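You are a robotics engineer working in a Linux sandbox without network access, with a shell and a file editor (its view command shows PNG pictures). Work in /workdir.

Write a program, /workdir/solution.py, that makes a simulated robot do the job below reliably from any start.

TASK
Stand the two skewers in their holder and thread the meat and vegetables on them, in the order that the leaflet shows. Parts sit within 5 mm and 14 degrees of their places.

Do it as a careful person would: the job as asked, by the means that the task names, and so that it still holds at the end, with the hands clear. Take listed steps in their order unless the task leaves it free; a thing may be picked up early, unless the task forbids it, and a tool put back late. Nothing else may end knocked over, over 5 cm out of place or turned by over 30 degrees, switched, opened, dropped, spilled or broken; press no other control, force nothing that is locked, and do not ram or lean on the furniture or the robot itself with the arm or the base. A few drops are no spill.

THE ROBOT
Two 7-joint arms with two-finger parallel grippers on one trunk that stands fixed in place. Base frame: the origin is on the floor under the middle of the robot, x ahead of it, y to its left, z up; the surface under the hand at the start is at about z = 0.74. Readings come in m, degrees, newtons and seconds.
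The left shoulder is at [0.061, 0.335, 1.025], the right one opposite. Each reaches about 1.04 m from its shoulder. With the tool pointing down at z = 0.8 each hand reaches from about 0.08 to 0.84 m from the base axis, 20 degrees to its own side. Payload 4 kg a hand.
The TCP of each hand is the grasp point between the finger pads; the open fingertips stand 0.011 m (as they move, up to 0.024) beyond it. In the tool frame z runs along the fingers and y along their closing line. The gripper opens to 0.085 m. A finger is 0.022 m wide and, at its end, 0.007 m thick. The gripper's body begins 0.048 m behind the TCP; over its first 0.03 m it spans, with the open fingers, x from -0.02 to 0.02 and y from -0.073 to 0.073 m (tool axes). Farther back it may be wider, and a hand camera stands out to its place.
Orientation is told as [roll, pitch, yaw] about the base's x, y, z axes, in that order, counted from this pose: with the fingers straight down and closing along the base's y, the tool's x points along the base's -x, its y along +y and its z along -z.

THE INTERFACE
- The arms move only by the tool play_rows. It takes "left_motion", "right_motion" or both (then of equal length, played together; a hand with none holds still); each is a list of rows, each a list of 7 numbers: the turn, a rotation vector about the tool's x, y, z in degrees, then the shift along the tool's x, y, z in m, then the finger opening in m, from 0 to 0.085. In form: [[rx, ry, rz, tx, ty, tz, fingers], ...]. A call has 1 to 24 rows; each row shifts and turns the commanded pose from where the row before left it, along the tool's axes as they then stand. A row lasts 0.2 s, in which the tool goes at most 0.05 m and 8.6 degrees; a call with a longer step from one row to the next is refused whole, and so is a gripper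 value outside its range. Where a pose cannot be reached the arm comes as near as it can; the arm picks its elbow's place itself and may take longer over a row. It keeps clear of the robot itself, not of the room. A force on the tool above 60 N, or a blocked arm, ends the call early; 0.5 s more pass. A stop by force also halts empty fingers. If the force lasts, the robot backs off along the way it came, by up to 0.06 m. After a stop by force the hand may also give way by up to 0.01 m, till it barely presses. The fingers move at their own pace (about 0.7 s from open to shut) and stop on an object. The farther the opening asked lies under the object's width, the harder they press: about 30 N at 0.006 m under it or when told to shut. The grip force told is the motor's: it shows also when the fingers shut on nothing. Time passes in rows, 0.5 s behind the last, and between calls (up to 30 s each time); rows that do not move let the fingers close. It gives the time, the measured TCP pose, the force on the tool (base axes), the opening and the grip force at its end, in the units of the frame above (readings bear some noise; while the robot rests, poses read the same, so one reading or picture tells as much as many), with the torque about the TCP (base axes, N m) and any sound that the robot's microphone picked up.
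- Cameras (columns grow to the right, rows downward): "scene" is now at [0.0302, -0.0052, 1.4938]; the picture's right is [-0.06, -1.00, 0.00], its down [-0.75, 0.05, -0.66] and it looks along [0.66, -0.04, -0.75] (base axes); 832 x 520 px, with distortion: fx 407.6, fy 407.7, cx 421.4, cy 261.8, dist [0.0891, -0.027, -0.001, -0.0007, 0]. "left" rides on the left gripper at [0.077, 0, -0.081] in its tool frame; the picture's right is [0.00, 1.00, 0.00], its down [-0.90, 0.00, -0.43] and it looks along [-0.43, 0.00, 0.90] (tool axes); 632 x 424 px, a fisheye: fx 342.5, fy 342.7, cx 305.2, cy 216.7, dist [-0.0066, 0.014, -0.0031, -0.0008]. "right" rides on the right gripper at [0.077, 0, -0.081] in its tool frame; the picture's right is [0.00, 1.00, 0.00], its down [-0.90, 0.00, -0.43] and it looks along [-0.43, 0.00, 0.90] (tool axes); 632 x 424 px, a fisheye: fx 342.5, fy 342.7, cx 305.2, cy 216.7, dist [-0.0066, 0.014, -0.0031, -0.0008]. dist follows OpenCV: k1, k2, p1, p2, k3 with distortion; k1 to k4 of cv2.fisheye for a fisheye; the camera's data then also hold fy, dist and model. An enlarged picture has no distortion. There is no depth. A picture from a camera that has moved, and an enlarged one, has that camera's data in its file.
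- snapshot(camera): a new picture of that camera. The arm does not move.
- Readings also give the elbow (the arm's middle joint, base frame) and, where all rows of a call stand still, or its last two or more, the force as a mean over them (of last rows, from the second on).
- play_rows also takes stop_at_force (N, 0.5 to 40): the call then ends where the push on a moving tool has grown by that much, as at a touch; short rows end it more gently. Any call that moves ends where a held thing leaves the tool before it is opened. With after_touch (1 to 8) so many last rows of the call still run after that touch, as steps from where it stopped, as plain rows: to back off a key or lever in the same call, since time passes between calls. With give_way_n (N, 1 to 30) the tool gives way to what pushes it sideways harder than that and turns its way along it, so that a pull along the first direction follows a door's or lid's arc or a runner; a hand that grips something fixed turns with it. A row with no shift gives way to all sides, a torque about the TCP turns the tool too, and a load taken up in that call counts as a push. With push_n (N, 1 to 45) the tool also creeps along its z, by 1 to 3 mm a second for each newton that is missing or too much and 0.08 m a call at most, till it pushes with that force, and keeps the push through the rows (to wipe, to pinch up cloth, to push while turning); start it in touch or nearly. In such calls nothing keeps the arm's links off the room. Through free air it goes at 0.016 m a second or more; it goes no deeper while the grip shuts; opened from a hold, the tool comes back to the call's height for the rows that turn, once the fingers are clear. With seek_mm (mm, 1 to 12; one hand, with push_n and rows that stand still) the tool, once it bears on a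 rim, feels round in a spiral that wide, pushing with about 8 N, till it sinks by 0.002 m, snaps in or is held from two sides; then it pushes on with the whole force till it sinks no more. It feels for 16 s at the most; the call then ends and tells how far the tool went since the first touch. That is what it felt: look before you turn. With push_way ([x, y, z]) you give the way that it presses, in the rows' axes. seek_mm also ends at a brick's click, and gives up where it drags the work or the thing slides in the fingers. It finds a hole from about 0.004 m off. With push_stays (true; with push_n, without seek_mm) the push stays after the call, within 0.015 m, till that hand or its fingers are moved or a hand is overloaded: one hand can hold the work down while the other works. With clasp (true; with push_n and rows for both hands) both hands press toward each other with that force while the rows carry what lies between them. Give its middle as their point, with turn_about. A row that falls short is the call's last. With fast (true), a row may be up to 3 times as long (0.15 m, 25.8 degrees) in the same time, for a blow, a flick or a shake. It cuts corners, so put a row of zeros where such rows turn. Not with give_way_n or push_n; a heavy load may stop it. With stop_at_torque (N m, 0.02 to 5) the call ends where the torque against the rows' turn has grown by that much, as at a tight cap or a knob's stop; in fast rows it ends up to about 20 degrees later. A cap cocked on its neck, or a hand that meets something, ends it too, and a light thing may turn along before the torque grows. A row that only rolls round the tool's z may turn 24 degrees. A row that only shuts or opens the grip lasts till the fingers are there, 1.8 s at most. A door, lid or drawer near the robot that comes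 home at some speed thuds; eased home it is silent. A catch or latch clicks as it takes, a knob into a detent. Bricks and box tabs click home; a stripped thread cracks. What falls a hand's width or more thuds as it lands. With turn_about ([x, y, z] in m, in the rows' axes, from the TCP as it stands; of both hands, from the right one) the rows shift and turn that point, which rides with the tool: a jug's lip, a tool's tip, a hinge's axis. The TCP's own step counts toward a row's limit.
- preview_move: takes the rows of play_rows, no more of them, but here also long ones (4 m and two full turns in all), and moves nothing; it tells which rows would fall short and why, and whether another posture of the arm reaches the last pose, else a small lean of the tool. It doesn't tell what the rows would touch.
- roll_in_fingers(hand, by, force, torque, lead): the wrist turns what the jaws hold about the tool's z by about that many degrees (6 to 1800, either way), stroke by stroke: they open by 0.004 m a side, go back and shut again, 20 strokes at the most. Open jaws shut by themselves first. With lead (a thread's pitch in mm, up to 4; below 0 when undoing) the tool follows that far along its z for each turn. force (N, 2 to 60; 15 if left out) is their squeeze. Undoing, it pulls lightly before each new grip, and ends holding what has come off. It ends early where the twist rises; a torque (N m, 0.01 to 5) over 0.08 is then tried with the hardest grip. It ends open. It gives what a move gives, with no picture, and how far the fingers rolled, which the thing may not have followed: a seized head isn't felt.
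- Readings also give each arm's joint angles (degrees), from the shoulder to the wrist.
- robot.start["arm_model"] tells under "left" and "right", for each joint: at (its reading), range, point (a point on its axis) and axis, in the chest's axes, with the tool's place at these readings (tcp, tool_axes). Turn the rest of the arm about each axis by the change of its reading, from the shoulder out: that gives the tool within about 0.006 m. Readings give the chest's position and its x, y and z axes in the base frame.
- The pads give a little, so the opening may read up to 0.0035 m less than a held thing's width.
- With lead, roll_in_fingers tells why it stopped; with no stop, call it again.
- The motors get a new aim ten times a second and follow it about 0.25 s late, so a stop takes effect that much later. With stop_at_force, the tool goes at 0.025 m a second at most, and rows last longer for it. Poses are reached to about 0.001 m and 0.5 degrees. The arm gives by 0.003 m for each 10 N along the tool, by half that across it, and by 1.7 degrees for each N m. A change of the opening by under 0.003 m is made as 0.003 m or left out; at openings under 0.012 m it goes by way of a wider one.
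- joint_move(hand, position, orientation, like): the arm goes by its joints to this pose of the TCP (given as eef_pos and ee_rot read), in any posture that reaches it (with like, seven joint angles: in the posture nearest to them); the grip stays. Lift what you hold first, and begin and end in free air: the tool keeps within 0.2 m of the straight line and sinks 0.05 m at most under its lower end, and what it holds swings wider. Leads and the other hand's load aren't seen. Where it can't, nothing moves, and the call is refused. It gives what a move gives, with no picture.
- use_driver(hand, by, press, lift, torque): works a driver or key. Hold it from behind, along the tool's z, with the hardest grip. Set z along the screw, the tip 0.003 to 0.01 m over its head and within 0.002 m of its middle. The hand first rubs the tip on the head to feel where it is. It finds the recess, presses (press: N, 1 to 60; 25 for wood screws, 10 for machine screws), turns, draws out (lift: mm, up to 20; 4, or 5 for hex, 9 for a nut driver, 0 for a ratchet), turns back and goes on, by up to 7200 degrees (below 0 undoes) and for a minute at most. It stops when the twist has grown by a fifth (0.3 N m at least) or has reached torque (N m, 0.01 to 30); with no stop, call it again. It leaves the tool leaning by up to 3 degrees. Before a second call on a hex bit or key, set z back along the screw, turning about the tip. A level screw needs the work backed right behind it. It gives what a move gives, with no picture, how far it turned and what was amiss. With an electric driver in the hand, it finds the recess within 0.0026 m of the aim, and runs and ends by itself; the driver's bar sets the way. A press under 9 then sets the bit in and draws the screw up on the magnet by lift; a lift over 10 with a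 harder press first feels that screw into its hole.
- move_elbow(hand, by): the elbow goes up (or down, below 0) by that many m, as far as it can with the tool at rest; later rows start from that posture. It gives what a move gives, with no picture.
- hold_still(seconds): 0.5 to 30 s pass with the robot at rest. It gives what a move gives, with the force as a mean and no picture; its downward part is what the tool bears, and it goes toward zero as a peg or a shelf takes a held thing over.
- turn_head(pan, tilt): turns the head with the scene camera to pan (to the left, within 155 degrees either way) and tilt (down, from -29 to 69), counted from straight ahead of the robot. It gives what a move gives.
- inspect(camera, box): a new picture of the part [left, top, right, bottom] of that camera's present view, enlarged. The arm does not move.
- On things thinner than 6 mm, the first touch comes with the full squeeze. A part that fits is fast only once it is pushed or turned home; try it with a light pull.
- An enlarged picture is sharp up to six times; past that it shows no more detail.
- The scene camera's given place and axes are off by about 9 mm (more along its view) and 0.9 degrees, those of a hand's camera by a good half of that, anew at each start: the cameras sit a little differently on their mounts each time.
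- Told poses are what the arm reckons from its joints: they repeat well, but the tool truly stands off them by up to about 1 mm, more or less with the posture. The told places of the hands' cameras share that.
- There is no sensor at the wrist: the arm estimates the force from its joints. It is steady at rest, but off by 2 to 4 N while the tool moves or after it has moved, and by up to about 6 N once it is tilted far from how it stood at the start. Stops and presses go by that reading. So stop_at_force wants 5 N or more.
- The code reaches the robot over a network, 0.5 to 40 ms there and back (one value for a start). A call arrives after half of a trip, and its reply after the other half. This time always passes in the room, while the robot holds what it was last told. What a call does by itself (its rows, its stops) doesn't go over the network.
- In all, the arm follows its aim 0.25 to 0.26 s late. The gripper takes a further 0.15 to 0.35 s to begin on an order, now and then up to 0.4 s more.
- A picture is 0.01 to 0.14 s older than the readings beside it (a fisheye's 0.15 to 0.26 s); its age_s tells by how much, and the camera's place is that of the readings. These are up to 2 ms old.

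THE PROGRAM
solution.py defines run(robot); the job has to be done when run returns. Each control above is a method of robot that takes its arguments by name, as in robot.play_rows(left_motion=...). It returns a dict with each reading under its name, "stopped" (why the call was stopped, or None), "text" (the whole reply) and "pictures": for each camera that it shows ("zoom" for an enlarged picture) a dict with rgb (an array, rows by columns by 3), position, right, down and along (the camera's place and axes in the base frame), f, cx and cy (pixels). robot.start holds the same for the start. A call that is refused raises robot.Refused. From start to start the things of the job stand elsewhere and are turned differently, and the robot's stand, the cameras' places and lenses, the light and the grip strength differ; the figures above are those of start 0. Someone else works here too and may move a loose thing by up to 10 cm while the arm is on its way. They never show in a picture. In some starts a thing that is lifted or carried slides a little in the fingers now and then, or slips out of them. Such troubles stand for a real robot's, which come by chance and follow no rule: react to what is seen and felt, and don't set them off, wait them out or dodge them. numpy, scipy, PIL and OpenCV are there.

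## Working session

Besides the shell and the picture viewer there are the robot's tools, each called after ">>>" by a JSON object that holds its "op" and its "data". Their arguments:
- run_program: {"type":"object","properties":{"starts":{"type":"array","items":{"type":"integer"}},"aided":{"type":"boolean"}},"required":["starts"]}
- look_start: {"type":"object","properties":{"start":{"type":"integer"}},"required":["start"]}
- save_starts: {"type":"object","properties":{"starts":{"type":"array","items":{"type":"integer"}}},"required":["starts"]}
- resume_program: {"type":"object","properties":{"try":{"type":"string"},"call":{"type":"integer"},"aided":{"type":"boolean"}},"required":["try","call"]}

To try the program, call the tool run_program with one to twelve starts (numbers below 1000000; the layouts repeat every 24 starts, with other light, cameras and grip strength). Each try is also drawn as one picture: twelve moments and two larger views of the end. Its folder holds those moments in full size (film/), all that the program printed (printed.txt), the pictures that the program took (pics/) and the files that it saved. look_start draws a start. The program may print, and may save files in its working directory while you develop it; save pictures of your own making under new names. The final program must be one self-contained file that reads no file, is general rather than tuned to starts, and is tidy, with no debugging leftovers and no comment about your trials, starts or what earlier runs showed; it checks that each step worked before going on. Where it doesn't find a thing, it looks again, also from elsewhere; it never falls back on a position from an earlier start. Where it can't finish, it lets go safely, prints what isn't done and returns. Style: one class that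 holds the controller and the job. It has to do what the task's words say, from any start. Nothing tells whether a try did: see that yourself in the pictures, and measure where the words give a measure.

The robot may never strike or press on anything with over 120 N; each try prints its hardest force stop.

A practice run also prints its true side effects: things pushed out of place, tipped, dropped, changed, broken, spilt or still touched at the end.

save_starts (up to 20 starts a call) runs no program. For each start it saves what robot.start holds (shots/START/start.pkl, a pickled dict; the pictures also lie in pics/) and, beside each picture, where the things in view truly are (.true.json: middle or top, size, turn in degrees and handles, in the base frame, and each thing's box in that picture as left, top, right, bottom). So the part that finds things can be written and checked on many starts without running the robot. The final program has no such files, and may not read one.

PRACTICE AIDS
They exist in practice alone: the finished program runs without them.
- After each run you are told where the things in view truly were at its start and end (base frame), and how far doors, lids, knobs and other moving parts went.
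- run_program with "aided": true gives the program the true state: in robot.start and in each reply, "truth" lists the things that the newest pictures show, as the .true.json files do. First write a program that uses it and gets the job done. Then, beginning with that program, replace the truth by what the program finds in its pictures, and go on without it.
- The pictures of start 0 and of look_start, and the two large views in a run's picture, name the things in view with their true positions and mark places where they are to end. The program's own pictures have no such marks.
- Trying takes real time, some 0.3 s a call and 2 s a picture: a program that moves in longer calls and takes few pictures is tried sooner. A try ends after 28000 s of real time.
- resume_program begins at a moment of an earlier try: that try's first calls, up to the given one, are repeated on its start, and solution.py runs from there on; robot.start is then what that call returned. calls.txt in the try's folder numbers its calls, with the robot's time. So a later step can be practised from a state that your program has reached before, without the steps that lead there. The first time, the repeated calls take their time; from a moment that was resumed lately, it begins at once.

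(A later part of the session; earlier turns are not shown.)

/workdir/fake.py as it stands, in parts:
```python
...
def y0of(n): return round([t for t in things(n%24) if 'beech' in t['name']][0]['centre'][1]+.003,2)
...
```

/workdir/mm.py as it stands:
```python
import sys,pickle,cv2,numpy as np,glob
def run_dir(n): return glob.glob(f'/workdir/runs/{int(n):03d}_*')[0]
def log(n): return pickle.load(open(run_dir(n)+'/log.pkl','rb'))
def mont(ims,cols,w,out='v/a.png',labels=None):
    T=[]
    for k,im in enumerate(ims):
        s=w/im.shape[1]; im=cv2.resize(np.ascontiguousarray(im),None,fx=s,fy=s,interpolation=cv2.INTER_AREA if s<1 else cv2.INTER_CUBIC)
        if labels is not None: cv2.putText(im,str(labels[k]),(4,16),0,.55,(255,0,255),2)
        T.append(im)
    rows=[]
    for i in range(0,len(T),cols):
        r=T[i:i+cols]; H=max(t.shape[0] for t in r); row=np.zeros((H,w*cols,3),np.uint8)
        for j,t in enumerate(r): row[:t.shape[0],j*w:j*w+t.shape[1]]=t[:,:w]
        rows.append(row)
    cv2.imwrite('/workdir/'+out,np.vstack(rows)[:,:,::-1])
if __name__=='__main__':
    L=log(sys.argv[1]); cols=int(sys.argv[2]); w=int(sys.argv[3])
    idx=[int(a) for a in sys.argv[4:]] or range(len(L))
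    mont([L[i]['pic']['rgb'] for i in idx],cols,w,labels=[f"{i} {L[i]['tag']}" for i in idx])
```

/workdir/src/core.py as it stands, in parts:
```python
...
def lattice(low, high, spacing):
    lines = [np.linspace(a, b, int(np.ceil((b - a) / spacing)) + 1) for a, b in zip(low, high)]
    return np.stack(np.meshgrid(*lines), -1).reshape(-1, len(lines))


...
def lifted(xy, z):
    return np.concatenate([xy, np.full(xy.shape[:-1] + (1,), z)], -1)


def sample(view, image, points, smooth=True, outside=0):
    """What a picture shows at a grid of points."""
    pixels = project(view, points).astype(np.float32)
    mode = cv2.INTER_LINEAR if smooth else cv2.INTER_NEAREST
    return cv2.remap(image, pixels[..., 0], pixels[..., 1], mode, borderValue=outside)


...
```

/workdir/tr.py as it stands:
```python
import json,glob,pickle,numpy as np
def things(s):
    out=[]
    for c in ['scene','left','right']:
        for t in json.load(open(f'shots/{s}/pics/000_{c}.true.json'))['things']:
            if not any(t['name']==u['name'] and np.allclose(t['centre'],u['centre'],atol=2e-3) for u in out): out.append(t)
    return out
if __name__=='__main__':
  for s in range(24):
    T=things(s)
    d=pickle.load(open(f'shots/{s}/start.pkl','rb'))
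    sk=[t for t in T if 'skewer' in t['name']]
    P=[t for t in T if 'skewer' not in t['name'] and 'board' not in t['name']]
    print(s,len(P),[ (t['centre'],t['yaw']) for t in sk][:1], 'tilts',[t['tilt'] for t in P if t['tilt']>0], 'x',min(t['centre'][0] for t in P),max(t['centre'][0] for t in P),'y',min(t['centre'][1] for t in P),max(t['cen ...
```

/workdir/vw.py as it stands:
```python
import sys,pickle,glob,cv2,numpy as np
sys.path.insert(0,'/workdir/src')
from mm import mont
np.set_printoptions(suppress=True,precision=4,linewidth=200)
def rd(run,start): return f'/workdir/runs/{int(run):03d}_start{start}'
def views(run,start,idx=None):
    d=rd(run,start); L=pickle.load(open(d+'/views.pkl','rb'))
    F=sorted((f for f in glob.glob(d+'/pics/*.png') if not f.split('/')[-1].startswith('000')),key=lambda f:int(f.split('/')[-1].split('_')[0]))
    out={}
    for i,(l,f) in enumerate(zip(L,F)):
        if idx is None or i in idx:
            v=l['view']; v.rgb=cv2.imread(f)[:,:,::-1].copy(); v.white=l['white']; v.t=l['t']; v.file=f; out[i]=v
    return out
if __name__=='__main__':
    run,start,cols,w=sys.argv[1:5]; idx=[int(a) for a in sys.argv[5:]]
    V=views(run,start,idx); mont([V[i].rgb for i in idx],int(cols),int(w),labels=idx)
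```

>>> {"op": "run_program", "data": {"starts": [0,1,2,3,5,7,8,9,10,13,15,20], "aided": true}}

```text
start 0: the program ran to its end; ended at 695 s after 463 calls; force stops 0; side effects: none; picture: runs/033_start0/film.png
truly, at the start (base frame, m): beech-handled skewer middle [0.556, -0.103, 0.759], turned 180.0 degrees; beech-handled skewer middle [0.604, -0.103, 0.759], turned -180.0 degrees; lamb cube middle [0.664, -0.113, 0.757], turned 77.0 degrees; onion chunk middle [0.549, -0.261, 0.749], turned -118.0 degrees; lamb cube middle [0.745, 0.027, 0.756], turned -131.0 degrees; pepper chunk middle [0.637, -0.422, 0.762], turned 78.0 degrees; lamb cube middle [0.75, -0.147, 0.76], turned -10.0 degrees; chicken cube middle [0.648, 0.351, 0.754], turned -158.0 degrees; pepper chunk middle [0.759, -0.373, 0.762], turned 10.0 degrees; chicken cube middle [0.694, 0.128, 0.765], turned -167.0 degrees; small tomato middle [0.662, -0.215, 0.755], turned -83.0 degrees; chicken cube middle [0.635, 0.271, 0.765], turned 111.0 degrees; blue prep board middle [0.658, -0.422, 0.746], turned -102.0 degrees; white prep board middle [0.685, 0.19, 0.746], turned -90.0 degrees
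truly, at the end (base frame, m): beech-handled skewer middle [0.72, -0.04, 0.853], turned -90.0 degrees; beech-handled skewer middle [0.792, 0.052, 0.753], turned -31.0 degrees; lamb cube middle [0.629, 0.119, 0.766], turned 109.0 degrees; onion chunk middle [0.528, -0.24, 0.749], turned -117.0 degrees; lamb cube middle [0.75, 0.18, 0.766], turned 106.0 degrees; pepper chunk middle [0.637, -0.422, 0.762], turned 78.0 degrees; lamb cube middle [0.749, -0.28, 0.754], turned -73.0 degrees; chicken cube middle [0.648, 0.351, 0.754], turned -158.0 degrees; pepper chunk middle [0.759, -0.373, 0.762], turned 10.0 degrees; chicken cube middle [0.694, 0.128, 0.765], turned -167.0 degrees; small tomato middle [0.59, -0.32, 0.766], turned -111.0 degrees; chicken cube middle [0.635, 0.271, 0.765], turned 111.0 degrees; blue prep board middle [0.658, -0.422, 0.746], turned -102.0 degrees; white prep board middle [0.685, 0.19, 0.746], turned -90.0 degrees
t 695 real 1091 pics 144 standing 1 threaded [0, 0] ['230 test drop', '270 the handle is not where it was', '355 the handle is not where it was', '375 the handle is not where it was', '396 the handle is not where it was', '417 the handle is not where it was', '437 the handle is not where it was', '458 the handle is not where it was', '479 the handle is not where it was', '504 the handle is not where it was', '526 the handle is not where it was', '552 the handle is not where it was', '571 the handle is not where it was', '593 the handle is not where it was']

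start 1: the program ran to its end; ended at 625 s after 418 calls; force stops 0; side effects: none; picture: runs/033_start1/film.png
truly, at the start (base frame, m): beech-handled skewer middle [0.556, -0.053, 0.759], turned 180.0 degrees; beech-handled skewer middle [0.604, -0.053, 0.759], turned -180.0 degrees; lamb cube middle [0.666, -0.036, 0.757], turned -9.0 degrees; onion chunk middle [0.504, -0.185, 0.749], turned 142.0 degrees; lamb cube middle [0.75, 0.182, 0.766], turned 56.0 degrees; pepper chunk middle [0.598, -0.254, 0.755], turned -84.0 degrees; lamb cube middle [0.694, 0.245, 0.766], turned 115.0 degrees; chicken cube middle [0.685, 0.392, 0.754], turned -2.0 degrees; pepper chunk middle [0.775, -0.341, 0.762], turned -165.0 degrees; chicken cube middle [0.815, 0.091, 0.754], turned 75.0 degrees; small tomato middle [0.757, -0.095, 0.76], turned -167.0 degrees; chicken cube middle [0.628, 0.103, 0.758], turned 91.0 degrees; white prep board middle [0.685, 0.24, 0.746], turned -90.0 degrees
truly, at the end (base frame, m): beech-handled skewer middle [0.72, 0.01, 0.853], turned -90.0 degrees; beech-handled skewer middle [0.72, -0.11, 0.853], turned -63.0 degrees; lamb cube middle [0.65, 0.169, 0.766], turned -23.0 degrees; onion chunk middle [0.504, -0.185, 0.749], turned 142.0 degrees; lamb cube middle [0.75, 0.182, 0.766], turned 56.0 degrees; pepper chunk middle [0.598, -0.254, 0.755], turned -84.0 degrees; lamb cube middle [0.694, 0.245, 0.766], turned 115.0 degrees; chicken cube middle [0.685, 0.392, 0.754], turned -2.0 degrees; pepper chunk middle [0.775, -0.341, 0.762], turned -165.0 degrees; chicken cube middle [0.573, -0.311, 0.765], turned 69.0 degrees; small tomato middle [0.652, -0.31, 0.766], turned 70.0 degrees; chicken cube middle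 [0.628, 0.103, 0.758], turned 91.0 degrees; blue prep board middle [0.661, -0.38, 0.746], turned -83.0 degrees; white prep board middle [0.685, 0.24, 0.746], turned -90.0 degrees
t 625 real 1037 pics 134 standing 1 threaded [0, 0] ['185 test drop', '211 the blade is not where it was', '327 test drop', '344 the handle is not where it was', '383 the handle is not where it was', '397 the handle is not where it was', '423 the handle is not where it was', '439 the handle is not where it was', '453 the handle is not where it was', '467 the handle is not where it was', '494 the handle is not where it was', '508 the handle is not where it was', '522 the handle is not where it was', '538 the handle is not where it was']

start 2: the program ran to its end; ended at 669 s after 456 calls; force stops 0; side effects: none; picture: runs/033_start2/film.png
truly, at the start (base frame, m): beech-handled skewer middle [0.556, -0.153, 0.759], turned 180.0 degrees; beech-handled skewer middle [0.604, -0.153, 0.759], turned -180.0 degrees; lamb cube middle [0.519, 0.167, 0.754], turned 25.0 degrees; onion chunk middle [0.619, -0.534, 0.761], turned -165.0 degrees; lamb cube middle [0.682, -0.026, 0.757], turned -92.0 degrees; pepper chunk middle [0.603, -0.396, 0.762], turned -64.0 degrees; lamb cube middle [0.503, -0.005, 0.754], turned 173.0 degrees; chicken cube middle [0.691, -0.113, 0.76], turned 157.0 degrees; pepper chunk middle [0.554, -0.562, 0.755], turned -133.0 degrees; chicken cube middle [0.835, 0.114, 0.754], turned 163.0 degrees; small tomato middle [0.659, -0.253, 0.754], turned -167.0 degrees; chicken cube middle [0.61, 0.071, 0.765], turned 107.0 degrees; blue prep board middle [0.637, -0.434, 0.746], turned -93.0 degrees; white prep board middle [0.691, 0.138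, 0.746], turned -90.0 degrees
truly, at the end (base frame, m): beech-handled skewer middle [0.72, -0.09, 0.853], turned -90.0 degrees; beech-handled skewer middle [0.674, -0.156, 0.751], turned -125.0 degrees; lamb cube middle [0.519, 0.167, 0.754], turned 25.0 degrees; onion chunk middle [0.619, -0.534, 0.761], turned -165.0 degrees; lamb cube middle [0.69, 0.07, 0.766], turned -96.0 degrees; pepper chunk middle [0.603, -0.396, 0.762], turned -64.0 degrees; lamb cube middle [0.503, -0.005, 0.754], turned 173.0 degrees; chicken cube middle [0.731, -0.43, 0.765], turned 70.0 degrees; pepper chunk middle [0.554, -0.562, 0.755], turned -133.0 degrees; chicken cube middle [0.835, 0.114, 0.754], turned 163.0 degrees; small tomato middle [0.708, -0.37, 0.766], turned 69.0 degrees; chicken cube middle [0.61, 0.071, 0.765], turned 107.0 degrees; white prep board middle [0.691, 0.138, 0.746], turned -90.0 degrees; blue prep board middle [0.637, -0.434, 0.746], turned -93.0 degrees
t 669 real 1096 pics 147 standing 1 threaded [0, 0] ['189 test drop', '214 there is no way to take the skewer', '235 the handle is not where it was', '322 there is no way to take the skewer', '348 there is no way to take the skewer', '372 there is no way to take the skewer', '395 there is no way to take the skewer', '419 there is no way to take the skewer', '446 the blade is not where it was', '468 the handle is not where it was', '492 there is no way to take the skewer', '508 the handle is not where it was', '530 the handle is not where it was', '552 the handle is not where it was']

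start 3: the program ran to its end; ended at 576 s after 393 calls; force stops 0; side effects: none; picture: runs/033_start3/film.png
truly, at the start (base frame, m): beech-handled skewer middle [0.556, -0.103, 0.759], turned 180.0 degrees; beech-handled skewer middle [0.604, -0.103, 0.759], turned -180.0 degrees; lamb cube middle [0.838, 0.275, 0.754], turned 53.0 degrees; onion chunk middle [0.661, -0.305, 0.761], turned -88.0 degrees; lamb cube middle [0.818, -0.052, 0.754], turned 86.0 degrees; pepper chunk middle [0.704, -0.458, 0.762], turned 28.0 degrees; lamb cube middle [0.664, 0.317, 0.766], turned 71.0 degrees; chicken cube middle [0.721, 0.256, 0.765], turned -58.0 degrees; pepper chunk middle [0.757, -0.259, 0.762], turned 92.0 degrees; chicken cube middle [0.742, 0.344, 0.754], turned -63.0 degrees; small tomato middle [0.574, -0.407, 0.766], turned -158.0 degrees; chicken cube middle [0.542, 0.259, 0.765], turned -52.0 degrees; white prep board middle [0.645, 0.214, 0.746], turned -96.0 degrees; blue prep board middle [0.693, -0.358, 0.746], turned -84.0 degrees
truly, at the end (base frame, m): beech-handled skewer middle [0.72, -0.04, 0.853], turned -90.0 degrees; beech-handled skewer middle [0.72, -0.16, 0.853], turned -82.0 degrees; lamb cube middle [0.838, 0.275, 0.754], turned 53.0 degrees; onion chunk middle [0.661, -0.305, 0.761], turned -88.0 degrees; lamb cube middle [0.652, 0.14, 0.766], turned 111.0 degrees; pepper chunk middle [0.704, -0.458, 0.762], turned 28.0 degrees; lamb cube middle [0.664, 0.317, 0.766], turned 71.0 degrees; chicken cube middle [0.721, 0.256, 0.765], turned -58.0 degrees; pepper chunk middle [0.757, -0.259, 0.762], turned 92.0 degrees; chicken cube middle [0.742, 0.344, 0.754], turned -63.0 degrees; small tomato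 middle [0.574, -0.407, 0.766], turned -158.0 degrees; chicken cube middle [0.542, 0.259, 0.765], turned -52.0 degrees; white prep board middle [0.645, 0.214, 0.746], turned -96.0 degrees; blue prep board middle [0.693, -0.358, 0.746], turned -84.0 degrees
t 576 real 906 pics 126 standing 1 threaded [0, 0] ['120 test drop', '142 the handle is not where it was', '164 the handle is not where it was', '280 test drop', '306 the handle is not where it was', '327 the handle is not where it was', '341 the handle is not where it was', '362 the handle is not where it was', '383 the handle is not where it was', '413 the handle is not where it was', '435 the handle is not where it was', '455 the handle is not where it was', '469 the handle is not where it was', '490 the handle is not where it was']

start 5: the program ran to its end; ended at 683 s after 434 calls; force stops 0; side effects: none; picture: runs/033_start5/film.png
truly, at the start (base frame, m): beech-handled skewer middle [0.556, -0.053, 0.759], turned 180.0 degrees; beech-handled skewer middle [0.604, -0.053, 0.759], turned -180.0 degrees; lamb cube middle [0.774, 0.189, 0.754], turned 174.0 degrees; onion chunk middle [0.738, -0.444, 0.761], turned -122.0 degrees; lamb cube middle [0.651, -0.063, 0.754], turned 68.0 degrees; pepper chunk middle [0.659, -0.49, 0.754], turned -115.0 degrees; lamb cube middle [0.637, 0.142, 0.766], turned -156.0 degrees; chicken cube middle [0.72, 0.309, 0.765], turned -141.0 degrees; pepper chunk middle [0.774, -0.049, 0.752], turned -175.0 degrees; chicken cube middle [0.711, 0.406, 0.754], turned 32.0 degrees; small tomato middle [0.663, -0.182, 0.755], turned -7.0 degrees; chicken cube middle [0.718, 0.251, 0.765], turned 154.0 degrees; white prep board middle [0.632,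 0.216, 0.746], turned -93.0 degrees
truly, at the end (base frame, m): beech-handled skewer middle [0.695, -0.042, 0.75], turned 68.0 degrees; beech-handled skewer middle [0.719, 0.011, 0.853], turned -53.0 degrees; lamb cube middle [0.774, 0.189, 0.754], turned 174.0 degrees; onion chunk middle [0.738, -0.444, 0.761], turned -122.0 degrees; lamb cube middle [0.651, 0.21, 0.766], turned 134.0 degrees; pepper chunk middle [0.659, -0.49, 0.754], turned -115.0 degrees; lamb cube middle [0.637, 0.142, 0.766], turned -156.0 degrees; chicken cube middle [0.72, 0.309, 0.765], turned -141.0 degrees; pepper chunk middle [0.571, 0.17, 0.762], turned 110.0 degrees; chicken cube middle [0.711, 0.406, 0.754], turned 32.0 degrees; small tomato middle [0.65, -0.271, 0.766], turned 70.0 degrees; chicken cube middle [0.718, 0.251, 0.765], turned 154.0 degrees; blue prep board middle [0.661, -0.353, 0.746], turned -98.0 degrees; white prep board middle [0.632, 0.216, 0.746], turned -93.0 degrees
t 683 real 1105 pics 126 standing 0 threaded [0, 0] ['212 test drop', '232 the handle is not where it was', '262 the handle is not where it was', '302 the skewer has slid too far in the fingers', '368 test drop', '387 the handle is not where it was', '454 the handle is not where it was', '470 the handle is not where it was', '531 the skewer has slid too far in the fingers', '580 test drop', '598 the handle is not where it was', '616 there is no way to take the skewer', '634 there is no way to take the skewer', '665 there is no way to take the skewer']

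start 7: the program ran to its end; ended at 499 s after 321 calls; force stops 0; side effects: none; picture: runs/033_start7/film.png
truly, at the start (base frame, m): beech-handled skewer middle [0.556, -0.203, 0.759], turned 180.0 degrees; beech-handled skewer middle [0.604, -0.203, 0.759], turned -180.0 degrees; lamb cube middle [0.734, -0.227, 0.76], turned 24.0 degrees; onion chunk middle [0.661, -0.224, 0.749], turned -92.0 degrees; lamb cube middle [0.766, -0.063, 0.754], turned -80.0 degrees; pepper chunk middle [0.535, -0.547, 0.762], turned 77.0 degrees; lamb cube middle [0.583, -0.052, 0.754], turned 90.0 degrees; chicken cube middle [0.774, -0.166, 0.756], turned -131.0 degrees; pepper chunk middle [0.571, -0.606, 0.762], turned 86.0 degrees; chicken cube middle [0.605, 0.24, 0.757], turned 5.0 degrees; small tomato middle [0.814, -0.645, 0.756], turned -42.0 degrees; chicken cube middle [0.824, 0.197, 0.758], turned -8.0 degrees; white prep board middle [0.69, 0.111, 0.746], turned -84.0 degrees; blue prep board middle [0.657, -0.519, 0.746], turned -99.0 degrees
truly, at the end (base frame, m): beech-handled skewer middle [0.701, -0.256, 0.753], turned 141.0 degrees; beech-handled skewer middle [0.75, -0.107, 0.773], turned -45.0 degrees; lamb cube middle [0.63, 0.08, 0.766], turned 109.0 degrees; onion chunk middle [0.65, 0.021, 0.761], turned -45.0 degrees; lamb cube middle [0.73, 0.04, 0.766], turned -95.0 degrees; pepper chunk middle [0.535, -0.547, 0.762], turned 77.0 degrees; lamb cube middle [0.583, -0.052, 0.754], turned 90.0 degrees; chicken cube middle [0.649, -0.439, 0.765], turned 69.0 degrees; pepper chunk middle [0.571, -0.606, 0.762], turned 86.0 degrees; chicken cube middle [0.605, 0.24, 0.757], turned 5.0 degrees; small tomato middle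 [0.814, -0.645, 0.756], turned -42.0 degrees; chicken cube middle [0.824, 0.197, 0.758], turned -8.0 degrees; blue prep board middle [0.657, -0.519, 0.746], turned -99.0 degrees; white prep board middle [0.69, 0.111, 0.746], turned -84.0 degrees
t 499 real 816 pics 104 standing 0 threaded [0, 0] ['229 test drop', '242 the handle is not where it was', '253 the handle is not where it was', '311 the handle does not go into the socket', '361 test drop', '375 the handle is not where it was', '384 there is no way to take the skewer', '394 there is no way to take the skewer', '416 the fingers did not shut on the skewer', '427 the handle is not where it was', '435 the blade is not where it was', '444 the handle is not where it was', '453 there is no way to take the skewer', '463 there is no way to take the skewer']

start 8: the program ran to its end; ended at 391 s after 258 calls; force stops 0; side effects: none; picture: runs/033_start8/film.png
truly, at the start (base frame, m): beech-handled skewer middle [0.556, -0.103, 0.759], turned 180.0 degrees; beech-handled skewer middle [0.604, -0.103, 0.759], turned -180.0 degrees; lamb cube middle [0.695, 0.266, 0.766], turned 129.0 degrees; onion chunk middle [0.774, -0.048, 0.751], turned 101.0 degrees; lamb cube middle [0.801, 0.06, 0.766], turned 178.0 degrees; pepper chunk middle [0.66, -0.274, 0.762], turned 59.0 degrees; lamb cube middle [0.658, 0.023, 0.754], turned 178.0 degrees; chicken cube middle [0.729, 0.349, 0.754], turned -87.0 degrees; pepper chunk middle [0.622, -0.505, 0.762], turned -26.0 degrees; chicken cube middle [0.589, 0.084, 0.765], turned 14.0 degrees; small tomato middle [0.753, -0.463, 0.766], turned -77.0 degrees; chicken cube middle [0.625, 0.269, 0.765], turned -164.0 degrees; white prep board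 middle [0.696, 0.174, 0.746], turned -90.0 degrees; blue prep board middle [0.658, -0.39, 0.746], turned -83.0 degrees
truly, at the end (base frame, m): beech-handled skewer middle [0.72, -0.04, 0.853], turned -90.0 degrees; beech-handled skewer middle [0.784, -0.044, 0.753], turned -60.0 degrees; lamb cube middle [0.695, 0.266, 0.766], turned 129.0 degrees; onion chunk middle [0.57, -0.34, 0.761], turned 124.0 degrees; lamb cube middle [0.801, 0.06, 0.766], turned 178.0 degrees; pepper chunk middle [0.66, -0.274, 0.762], turned 59.0 degrees; lamb cube middle [0.671, 0.121, 0.766], turned -71.0 degrees; chicken cube middle [0.729, 0.349, 0.754], turned -87.0 degrees; pepper chunk middle [0.622, -0.505, 0.762], turned -26.0 degrees; chicken cube middle [0.589, 0.084, 0.765], turned 14.0 degrees; small tomato middle [0.753, -0.463, 0.766], turned -77.0 degrees; chicken cube middle [0.625, 0.269, 0.765], turned -164.0 degrees; blue prep board middle [0.658, -0.39, 0.746], turned -83.0 degrees; white prep board middle [0.696, 0.174, 0.746], turned -90.0 degrees
t 391 real 680 pics 102 standing 1 threaded [0, 0] ['182 test drop', '197 the blade is not where it was', '209 the blade is not where it was', '264 there is no way to look at the skewer', '271 there is no way to look at the skewer', '283 the blade is not where it was', '290 there is no way to look at the skewer', '297 there is no way to look at the skewer', '307 the blade is not where it was', '315 there is no way to look at the skewer', '322 there is no way to look at the skewer', '332 the blade is not where it was', '339 there is no way to look at the skewer', '346 there is no way to look at the skewer']

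start 9: the program ran to its end; ended at 566 s after 369 calls; force stops 0; side effects: none; picture: runs/033_start9/film.png
truly, at the start (base frame, m): beech-handled skewer middle [0.556, -0.053, 0.759], turned 180.0 degrees; beech-handled skewer middle [0.604, -0.053, 0.759], turned -180.0 degrees; lamb cube middle [0.75, -0.089, 0.76], turned -25.0 degrees; onion chunk middle [0.692, -0.269, 0.761], turned -10.0 degrees; lamb cube middle [0.715, 0.304, 0.766], turned 102.0 degrees; pepper chunk middle [0.59, -0.427, 0.762], turned -20.0 degrees; lamb cube middle [0.644, 0.354, 0.766], turned 60.0 degrees; chicken cube middle [0.725, 0.078, 0.756], turned -54.0 degrees; pepper chunk middle [0.508, -0.12, 0.75], turned -11.0 degrees; chicken cube middle [0.788, 0.323, 0.765], turned 8.0 degrees; small tomato middle [0.707, -0.516, 0.755], turned 161.0 degrees; chicken cube middle [0.559, 0.391, 0.758], turned -111.0 degrees; white prep board middle [0.676, 0.275, 0.746], turned -77.0 degrees
truly, at the end (base frame, m): beech-handled skewer middle [0.746, -0.015, 0.753], turned 141.0 degrees; beech-handled skewer middle [0.72, 0.01, 0.853], turned -77.0 degrees; lamb cube middle [0.648, 0.189, 0.766], turned -70.0 degrees; onion chunk middle [0.692, -0.269, 0.761], turned -10.0 degrees; lamb cube middle [0.715, 0.304, 0.766], turned 102.0 degrees; pepper chunk middle [0.59, -0.427, 0.762], turned -20.0 degrees; lamb cube middle [0.644, 0.354, 0.766], turned 60.0 degrees; chicken cube middle [0.631, -0.289, 0.765], turned 21.0 degrees; pepper chunk middle [0.508, -0.12, 0.75], turned -11.0 degrees; chicken cube middle [0.788, 0.323, 0.765], turned 8.0 degrees; small tomato middle [0.707, -0.516, 0.755], turned 161.0 degrees; chicken cube middle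 [0.56, 0.391, 0.758], turned -111.0 degrees; white prep board middle [0.676, 0.275, 0.746], turned -77.0 degrees; blue prep board middle [0.684, -0.375, 0.746], turned -97.0 degrees
t 566 real 948 pics 111 standing 0 threaded [0, 0] ['164 test drop', '186 the handle is not where it was', '217 the handle is not where it was', '259 the skewer has slid too far in the fingers', '313 the skewer has slid too far in the fingers', '369 the skewer has slid too far in the fingers', '398 the handle is not where it was', '412 the handle is not where it was', '430 the handle is not where it was', '467 test drop', '486 there is no way to take the skewer', '504 the blade is not where it was', '518 the handle is not where it was', '532 the handle is not where it was']

start 10: the program ran to its end; ended at 1118 s after 555 calls; force stops 0; side effects: none; picture: runs/033_start10/film.png
truly, at the start (base frame, m): beech-handled skewer middle [0.556, -0.103, 0.759], turned 180.0 degrees; beech-handled skewer middle [0.604, -0.103, 0.759], turned -180.0 degrees; lamb cube middle [0.755, -0.16, 0.76], turned 108.0 degrees; onion chunk middle [0.651, -0.397, 0.761], turned -147.0 degrees; lamb cube middle [0.578, 0.348, 0.754], turned -63.0 degrees; pepper chunk middle [0.589, -0.494, 0.762], turned -165.0 degrees; lamb cube middle [0.674, 0.315, 0.766], turned 151.0 degrees; chicken cube middle [0.523, 0.13, 0.757], turned 179.0 degrees; pepper chunk middle [0.671, -0.146, 0.753], turned -27.0 degrees; chicken cube middle [0.768, 0.016, 0.757], turned -24.0 degrees; small tomato middle [0.684, -0.226, 0.755], turned -56.0 degrees; chicken cube middle [0.733, -0.092, 0.76], turned 107.0 degrees; white prep board middle [0.655, 0.217, 0.746], turned -82.0 degrees
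truly, at the end (base frame, m): beech-handled skewer middle [0.754, -0.107, 0.771], turned 139.0 degrees; beech-handled skewer middle [0.72, -0.04, 0.853], turned -90.0 degrees; lamb cube middle [0.65, 0.14, 0.766], turned 110.0 degrees; onion chunk middle [0.651, -0.397, 0.761], turned -147.0 degrees; lamb cube middle [0.578, 0.348, 0.754], turned -63.0 degrees; pepper chunk middle [0.589, -0.494, 0.762], turned -165.0 degrees; lamb cube middle [0.674, 0.315, 0.766], turned 151.0 degrees; chicken cube middle [0.523, 0.13, 0.757], turned 179.0 degrees; pepper chunk middle [0.61, -0.259, 0.75], turned 41.0 degrees; chicken cube middle [0.712, -0.46, 0.765], turned -136.0 degrees; small tomato middle [0.572, -0.36, 0.766], turned -117.0 degrees; chicken cube middle [0.752, -0.38, 0.765], turned 72.0 degrees; blue prep board middle [0.664, -0.417, 0.746], turned -83.0 degrees; white prep board middle [0.655, 0.217, 0.746], turned -82.0 degrees
t 1118 real 1359 pics 116 standing 1 threaded [0, 0] ['267 test drop', '377 test drop', '436 test drop', '498 test drop', '551 the handle is not where it was', '602 the handle is not where it was', '655 the handle is not where it was', '705 the handle is not where it was', '757 the handle is not where it was', '808 the handle is not where it was', '863 the handle is not where it was', '916 the handle is not where it was', '971 the handle is not where it was', '1022 the handle is not where it was']

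start 13: the program ran to its end; ended at 525 s after 369 calls; force stops 0; side effects: none; picture: runs/033_start13/film.png
truly, at the start (base frame, m): beech-handled skewer middle [0.556, -0.103, 0.759], turned 180.0 degrees; beech-handled skewer middle [0.604, -0.103, 0.759], turned -180.0 degrees; lamb cube middle [0.788, 0.05, 0.758], turned -152.0 degrees; onion chunk middle [0.519, -0.288, 0.749], turned 168.0 degrees; lamb cube middle [0.764, 0.121, 0.766], turned -11.0 degrees; pepper chunk middle [0.758, -0.482, 0.762], turned 139.0 degrees; lamb cube middle [0.694, 0.089, 0.766], turned 46.0 degrees; chicken cube middle [0.53, 0.213, 0.754], turned -148.0 degrees; pepper chunk middle [0.611, -0.257, 0.752], turned 28.0 degrees; chicken cube middle [0.732, -0.128, 0.76], turned 116.0 degrees; small tomato middle [0.753, -0.397, 0.766], turned -51.0 degrees; chicken cube middle [0.843, 0.259, 0.754], turned 139.0 degrees; white prep board middle [0.685, 0.19, 0.746], turned -90.0 degrees; blue prep board middle [0.672, -0.391, 0.746], turned -87.0 degrees
truly, at the end (base frame, m): beech-handled skewer middle [0.72, -0.04, 0.853], turned -90.0 degrees; beech-handled skewer middle [0.817, -0.013, 0.749], turned 144.0 degrees; lamb cube middle [0.649, 0.14, 0.766], turned -70.0 degrees; onion chunk middle [0.519, -0.288, 0.749], turned 168.0 degrees; lamb cube middle [0.764, 0.121, 0.766], turned -11.0 degrees; pepper chunk middle [0.758, -0.482, 0.762], turned 139.0 degrees; lamb cube middle [0.694, 0.089, 0.766], turned 46.0 degrees; chicken cube middle [0.53, 0.213, 0.754], turned -148.0 degrees; pepper chunk middle [0.611, -0.257, 0.752], turned 28.0 degrees; chicken cube middle [0.672, -0.319, 0.765], turned -113.0 degrees; small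 tomato middle [0.753, -0.397, 0.766], turned -51.0 degrees; chicken cube middle [0.843, 0.259, 0.754], turned 139.0 degrees; white prep board middle [0.685, 0.19, 0.746], turned -90.0 degrees; blue prep board middle [0.672, -0.391, 0.746], turned -87.0 degrees
t 525 real 877 pics 130 standing 1 threaded [0, 0] ['86 the chicken has moved', '200 test drop', '216 the handle is not where it was', '283 the blade is not where it was', '298 there is no way to take the skewer', '316 the blade is not where it was', '331 there is no way to take the skewer', '347 there is no way to take the skewer', '363 the blade is not where it was', '379 there is no way to take the skewer', '395 the blade is not where it was', '411 the blade is not where it was', '426 there is no way to take the skewer', '441 the blade is not where it was']

start 15: the program ran to its end; ended at 450 s after 291 calls; force stops 0; side effects: none; picture: runs/033_start15/film.png
truly, at the start (base frame, m): beech-handled skewer middle [0.556, -0.053, 0.759], turned 180.0 degrees; beech-handled skewer middle [0.604, -0.053, 0.759], turned -180.0 degrees; lamb cube middle [0.639, 0.177, 0.766], turned 35.0 degrees; onion chunk middle [0.739, -0.03, 0.755], turned -111.0 degrees; lamb cube middle [0.687, 0.273, 0.766], turned 88.0 degrees; pepper chunk middle [0.501, -0.219, 0.75], turned -97.0 degrees; lamb cube middle [0.693, 0.405, 0.754], turned 69.0 degrees; chicken cube middle [0.574, 0.096, 0.754], turned -91.0 degrees; pepper chunk middle [0.787, -0.385, 0.762], turned 84.0 degrees; chicken cube middle [0.753, 0.302, 0.765], turned 160.0 degrees; small tomato middle [0.599, -0.426, 0.766], turned 21.0 degrees; chicken cube middle [0.719, 0.045, 0.76], turned -124.0 degrees; white prep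 board middle [0.649, 0.227, 0.746], turned -97.0 degrees; blue prep board middle [0.701, -0.364, 0.746], turned -88.0 degrees
truly, at the end (base frame, m): beech-handled skewer middle [0.72, 0.01, 0.853], turned -90.0 degrees; beech-handled skewer middle [0.706, -0.039, 0.751], turned 60.0 degrees; lamb cube middle [0.639, 0.177, 0.766], turned 35.0 degrees; onion chunk middle [0.59, 0.21, 0.761], turned -45.0 degrees; lamb cube middle [0.687, 0.273, 0.766], turned 88.0 degrees; pepper chunk middle [0.501, -0.219, 0.75], turned -97.0 degrees; lamb cube middle [0.693, 0.405, 0.754], turned 69.0 degrees; chicken cube middle [0.574, 0.096, 0.754], turned -91.0 degrees; pepper chunk middle [0.787, -0.385, 0.762], turned 84.0 degrees; chicken cube middle [0.753, 0.302, 0.765], turned 160.0 degrees; small tomato middle [0.599, -0.426, 0.766], turned 21.0 degrees; chicken cube middle [0.649, -0.289, 0.765], turned 94.0 degrees; blue prep board middle [0.701, -0.364, 0.746], turned -88.0 degrees; white prep board middle [0.649, 0.227, 0.746], turned -97.0 degrees
t 450 real 776 pics 114 standing 1 threaded [0, 0] ['170 test drop', '191 the fingers did not shut on the skewer', '205 there is no way to take the skewer', '272 there is no way to take the skewer', '284 there is no way to take the skewer', '294 there is no way to take the skewer', '306 there is no way to take the skewer', '317 there is no way to take the skewer', '328 there is no way to take the skewer', '341 there is no way to take the skewer', '353 there is no way to take the skewer', '364 there is no way to take the skewer', '376 there is no way to take the skewer', '387 there is no way to take the skewer']

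start 20: the program ran to its end; ended at 662 s after 425 calls; force stops 0; side effects: none; picture: runs/033_start20/film.png
truly, at the start (base frame, m): beech-handled skewer middle [0.556, -0.103, 0.759], turned 180.0 degrees; beech-handled skewer middle [0.604, -0.103, 0.759], turned -180.0 degrees; lamb cube middle [0.764, 0.045, 0.754], turned -112.0 degrees; onion chunk middle [0.692, -0.312, 0.761], turned 100.0 degrees; lamb cube middle [0.533, 0.184, 0.754], turned -103.0 degrees; pepper chunk middle [0.563, -0.473, 0.762], turned 52.0 degrees; lamb cube middle [0.509, -0.004, 0.754], turned 104.0 degrees; chicken cube middle [0.655, 0.286, 0.765], turned -130.0 degrees; pepper chunk middle [0.508, -0.374, 0.755], turned -131.0 degrees; chicken cube middle [0.741, -0.099, 0.76], turned -2.0 degrees; small tomato middle [0.829, -0.341, 0.754], turned 167.0 degrees; chicken cube middle [0.686, 0.129, 0.765], turned 158.0 degrees; blue prep board middle [0.657, -0.43, 0.746], turned -80.0 degrees; white prep board middle [0.697, 0.209, 0.746], turned -91.0 degrees
truly, at the end (base frame, m): beech-handled skewer middle [0.72, -0.16, 0.853], turned -96.0 degrees; beech-handled skewer middle [0.72, -0.04, 0.853], turned -90.0 degrees; lamb cube middle [0.61, 0.14, 0.766], turned -46.0 degrees; onion chunk middle [0.692, -0.312, 0.761], turned 100.0 degrees; lamb cube middle [0.533, 0.184, 0.754], turned -103.0 degrees; pepper chunk middle [0.563, -0.473, 0.762], turned 52.0 degrees; lamb cube middle [0.509, -0.004, 0.754], turned 104.0 degrees; chicken cube middle [0.655, 0.286, 0.765], turned -130.0 degrees; pepper chunk middle [0.508, -0.374, 0.755], turned -131.0 degrees; chicken cube middle [0.648, -0.358, 0.765], turned 20.0 degrees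; small tomato middle [0.829, -0.341, 0.754], turned 167.0 degrees; chicken cube middle [0.686, 0.129, 0.765], turned 158.0 degrees; blue prep board middle [0.657, -0.43, 0.746], turned -80.0 degrees; white prep board middle [0.697, 0.209, 0.746], turned -91.0 degrees
t 662 real 1030 pics 130 standing 1 threaded [0, 0] ['159 test drop', '275 test drop', '353 test drop', '379 the handle is not where it was', '401 the handle is not where it was', '422 the handle is not where it was', '437 the handle is not where it was', '457 the handle is not where it was', '473 the handle is not where it was', '494 the handle is not where it was', '529 no loose skewer is to be seen', '558 the handle is not where it was', '579 the handle is not where it was', '610 the handle is not where it was']
```

```bash
cd /workdir && cat > t21.py <<'E'
from vw import *
import core as C,re
from fake import y0of
def drops(run,starts):
    out=[]
    for n in starts:
        L=open(rd(run,n)+'/out.txt').read().split('\n')
        for i,l in enumerate(L):
            if 'DROPPED' in l:
                p=[int(x.split()[1]) for x in L[i:i+200] if x.startswith('   pic') and 'scene' in x][:2]
                t=[int(x.split('/')[0]) for x in L[i:i+200] if '> survey' in x][0]
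                out.append((n,t,p,l[14:]))
    return out
STARTS=[0,1,2,3,5,7,8,9,10,13,15,20]
if __name__=='__main__':
    ims=[];lab=[]
    for n,t,p,l in drops(33,STARTS):
        V=views(33,n,p); y0=y0of(n)
        g=C.lattice((.5,y0-.22),(.93,y0+.22),.0012); g=C.lifted(g.reshape(-1,len(np.unique(g[:,0])),2),.755).transpose(1,0,2)[::-1,::-1]
        a,b=[C.sample(v,v.rgb,g) for v in V.values()]
        ims.append(np.where(a.max(2,keepdims=True)>0,a,b)); lab.append(f'{n}@{t}'); print(n,t,l)
    mont(ims,6,320,labels=lab)
E
python3 t21.py
```

```text
0 230 [711.3 -53.2 897.5|237 -0 70]
1 185 [670.4 -17.3 867.2|183 0 35]
1 327 [706.1 -113.2 893.1|193 -0 70]
2 189 [645.4 -125.2 852.2|147 -0 17]
3 120 [664.1 -69.1 863.9|172 0 31]
3 280 [703.6 -160.9 892.2|180 -0 70]
5 212 [707.0 5.6 893.8|200 -0 70]
5 368 [669.6 -13.7 876.6|201 0 46]
5 580 [657.3 -20.2 877.8|165 0 25]
7 229 [709.2 -151.3 896.7|229 0 70]
7 361 [702.7 -139.2 891.4|180 -0 70]
8 182 [690.3 -59.8 881.4|207 -0 52]
9 164 [708.6 0.6 895.4|221 -0 70]
9 467 [686.2 -7.4 885.5|217 0 56]
10 267 [672.1 -66.0 869.3|184 0 37]
10 377 [639.1 -133.1 861.3|165 0 29]
10 436 [669.3 -140.9 870.4|176 0 37]
10 498 [709.6 -171.6 897.2|227 0 70]
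13 200 [702.6 -54.7 890.6|225 0 63]
15 170 [657.0 -21.0 858.7|165 -0 25]
20 159 [663.6 -69.9 863.6|172 0 31]
20 275 [696.2 -165.8 890.1|216 0 63]
20 353 [719.7 -176.2 891.7|270 -0 70]
```

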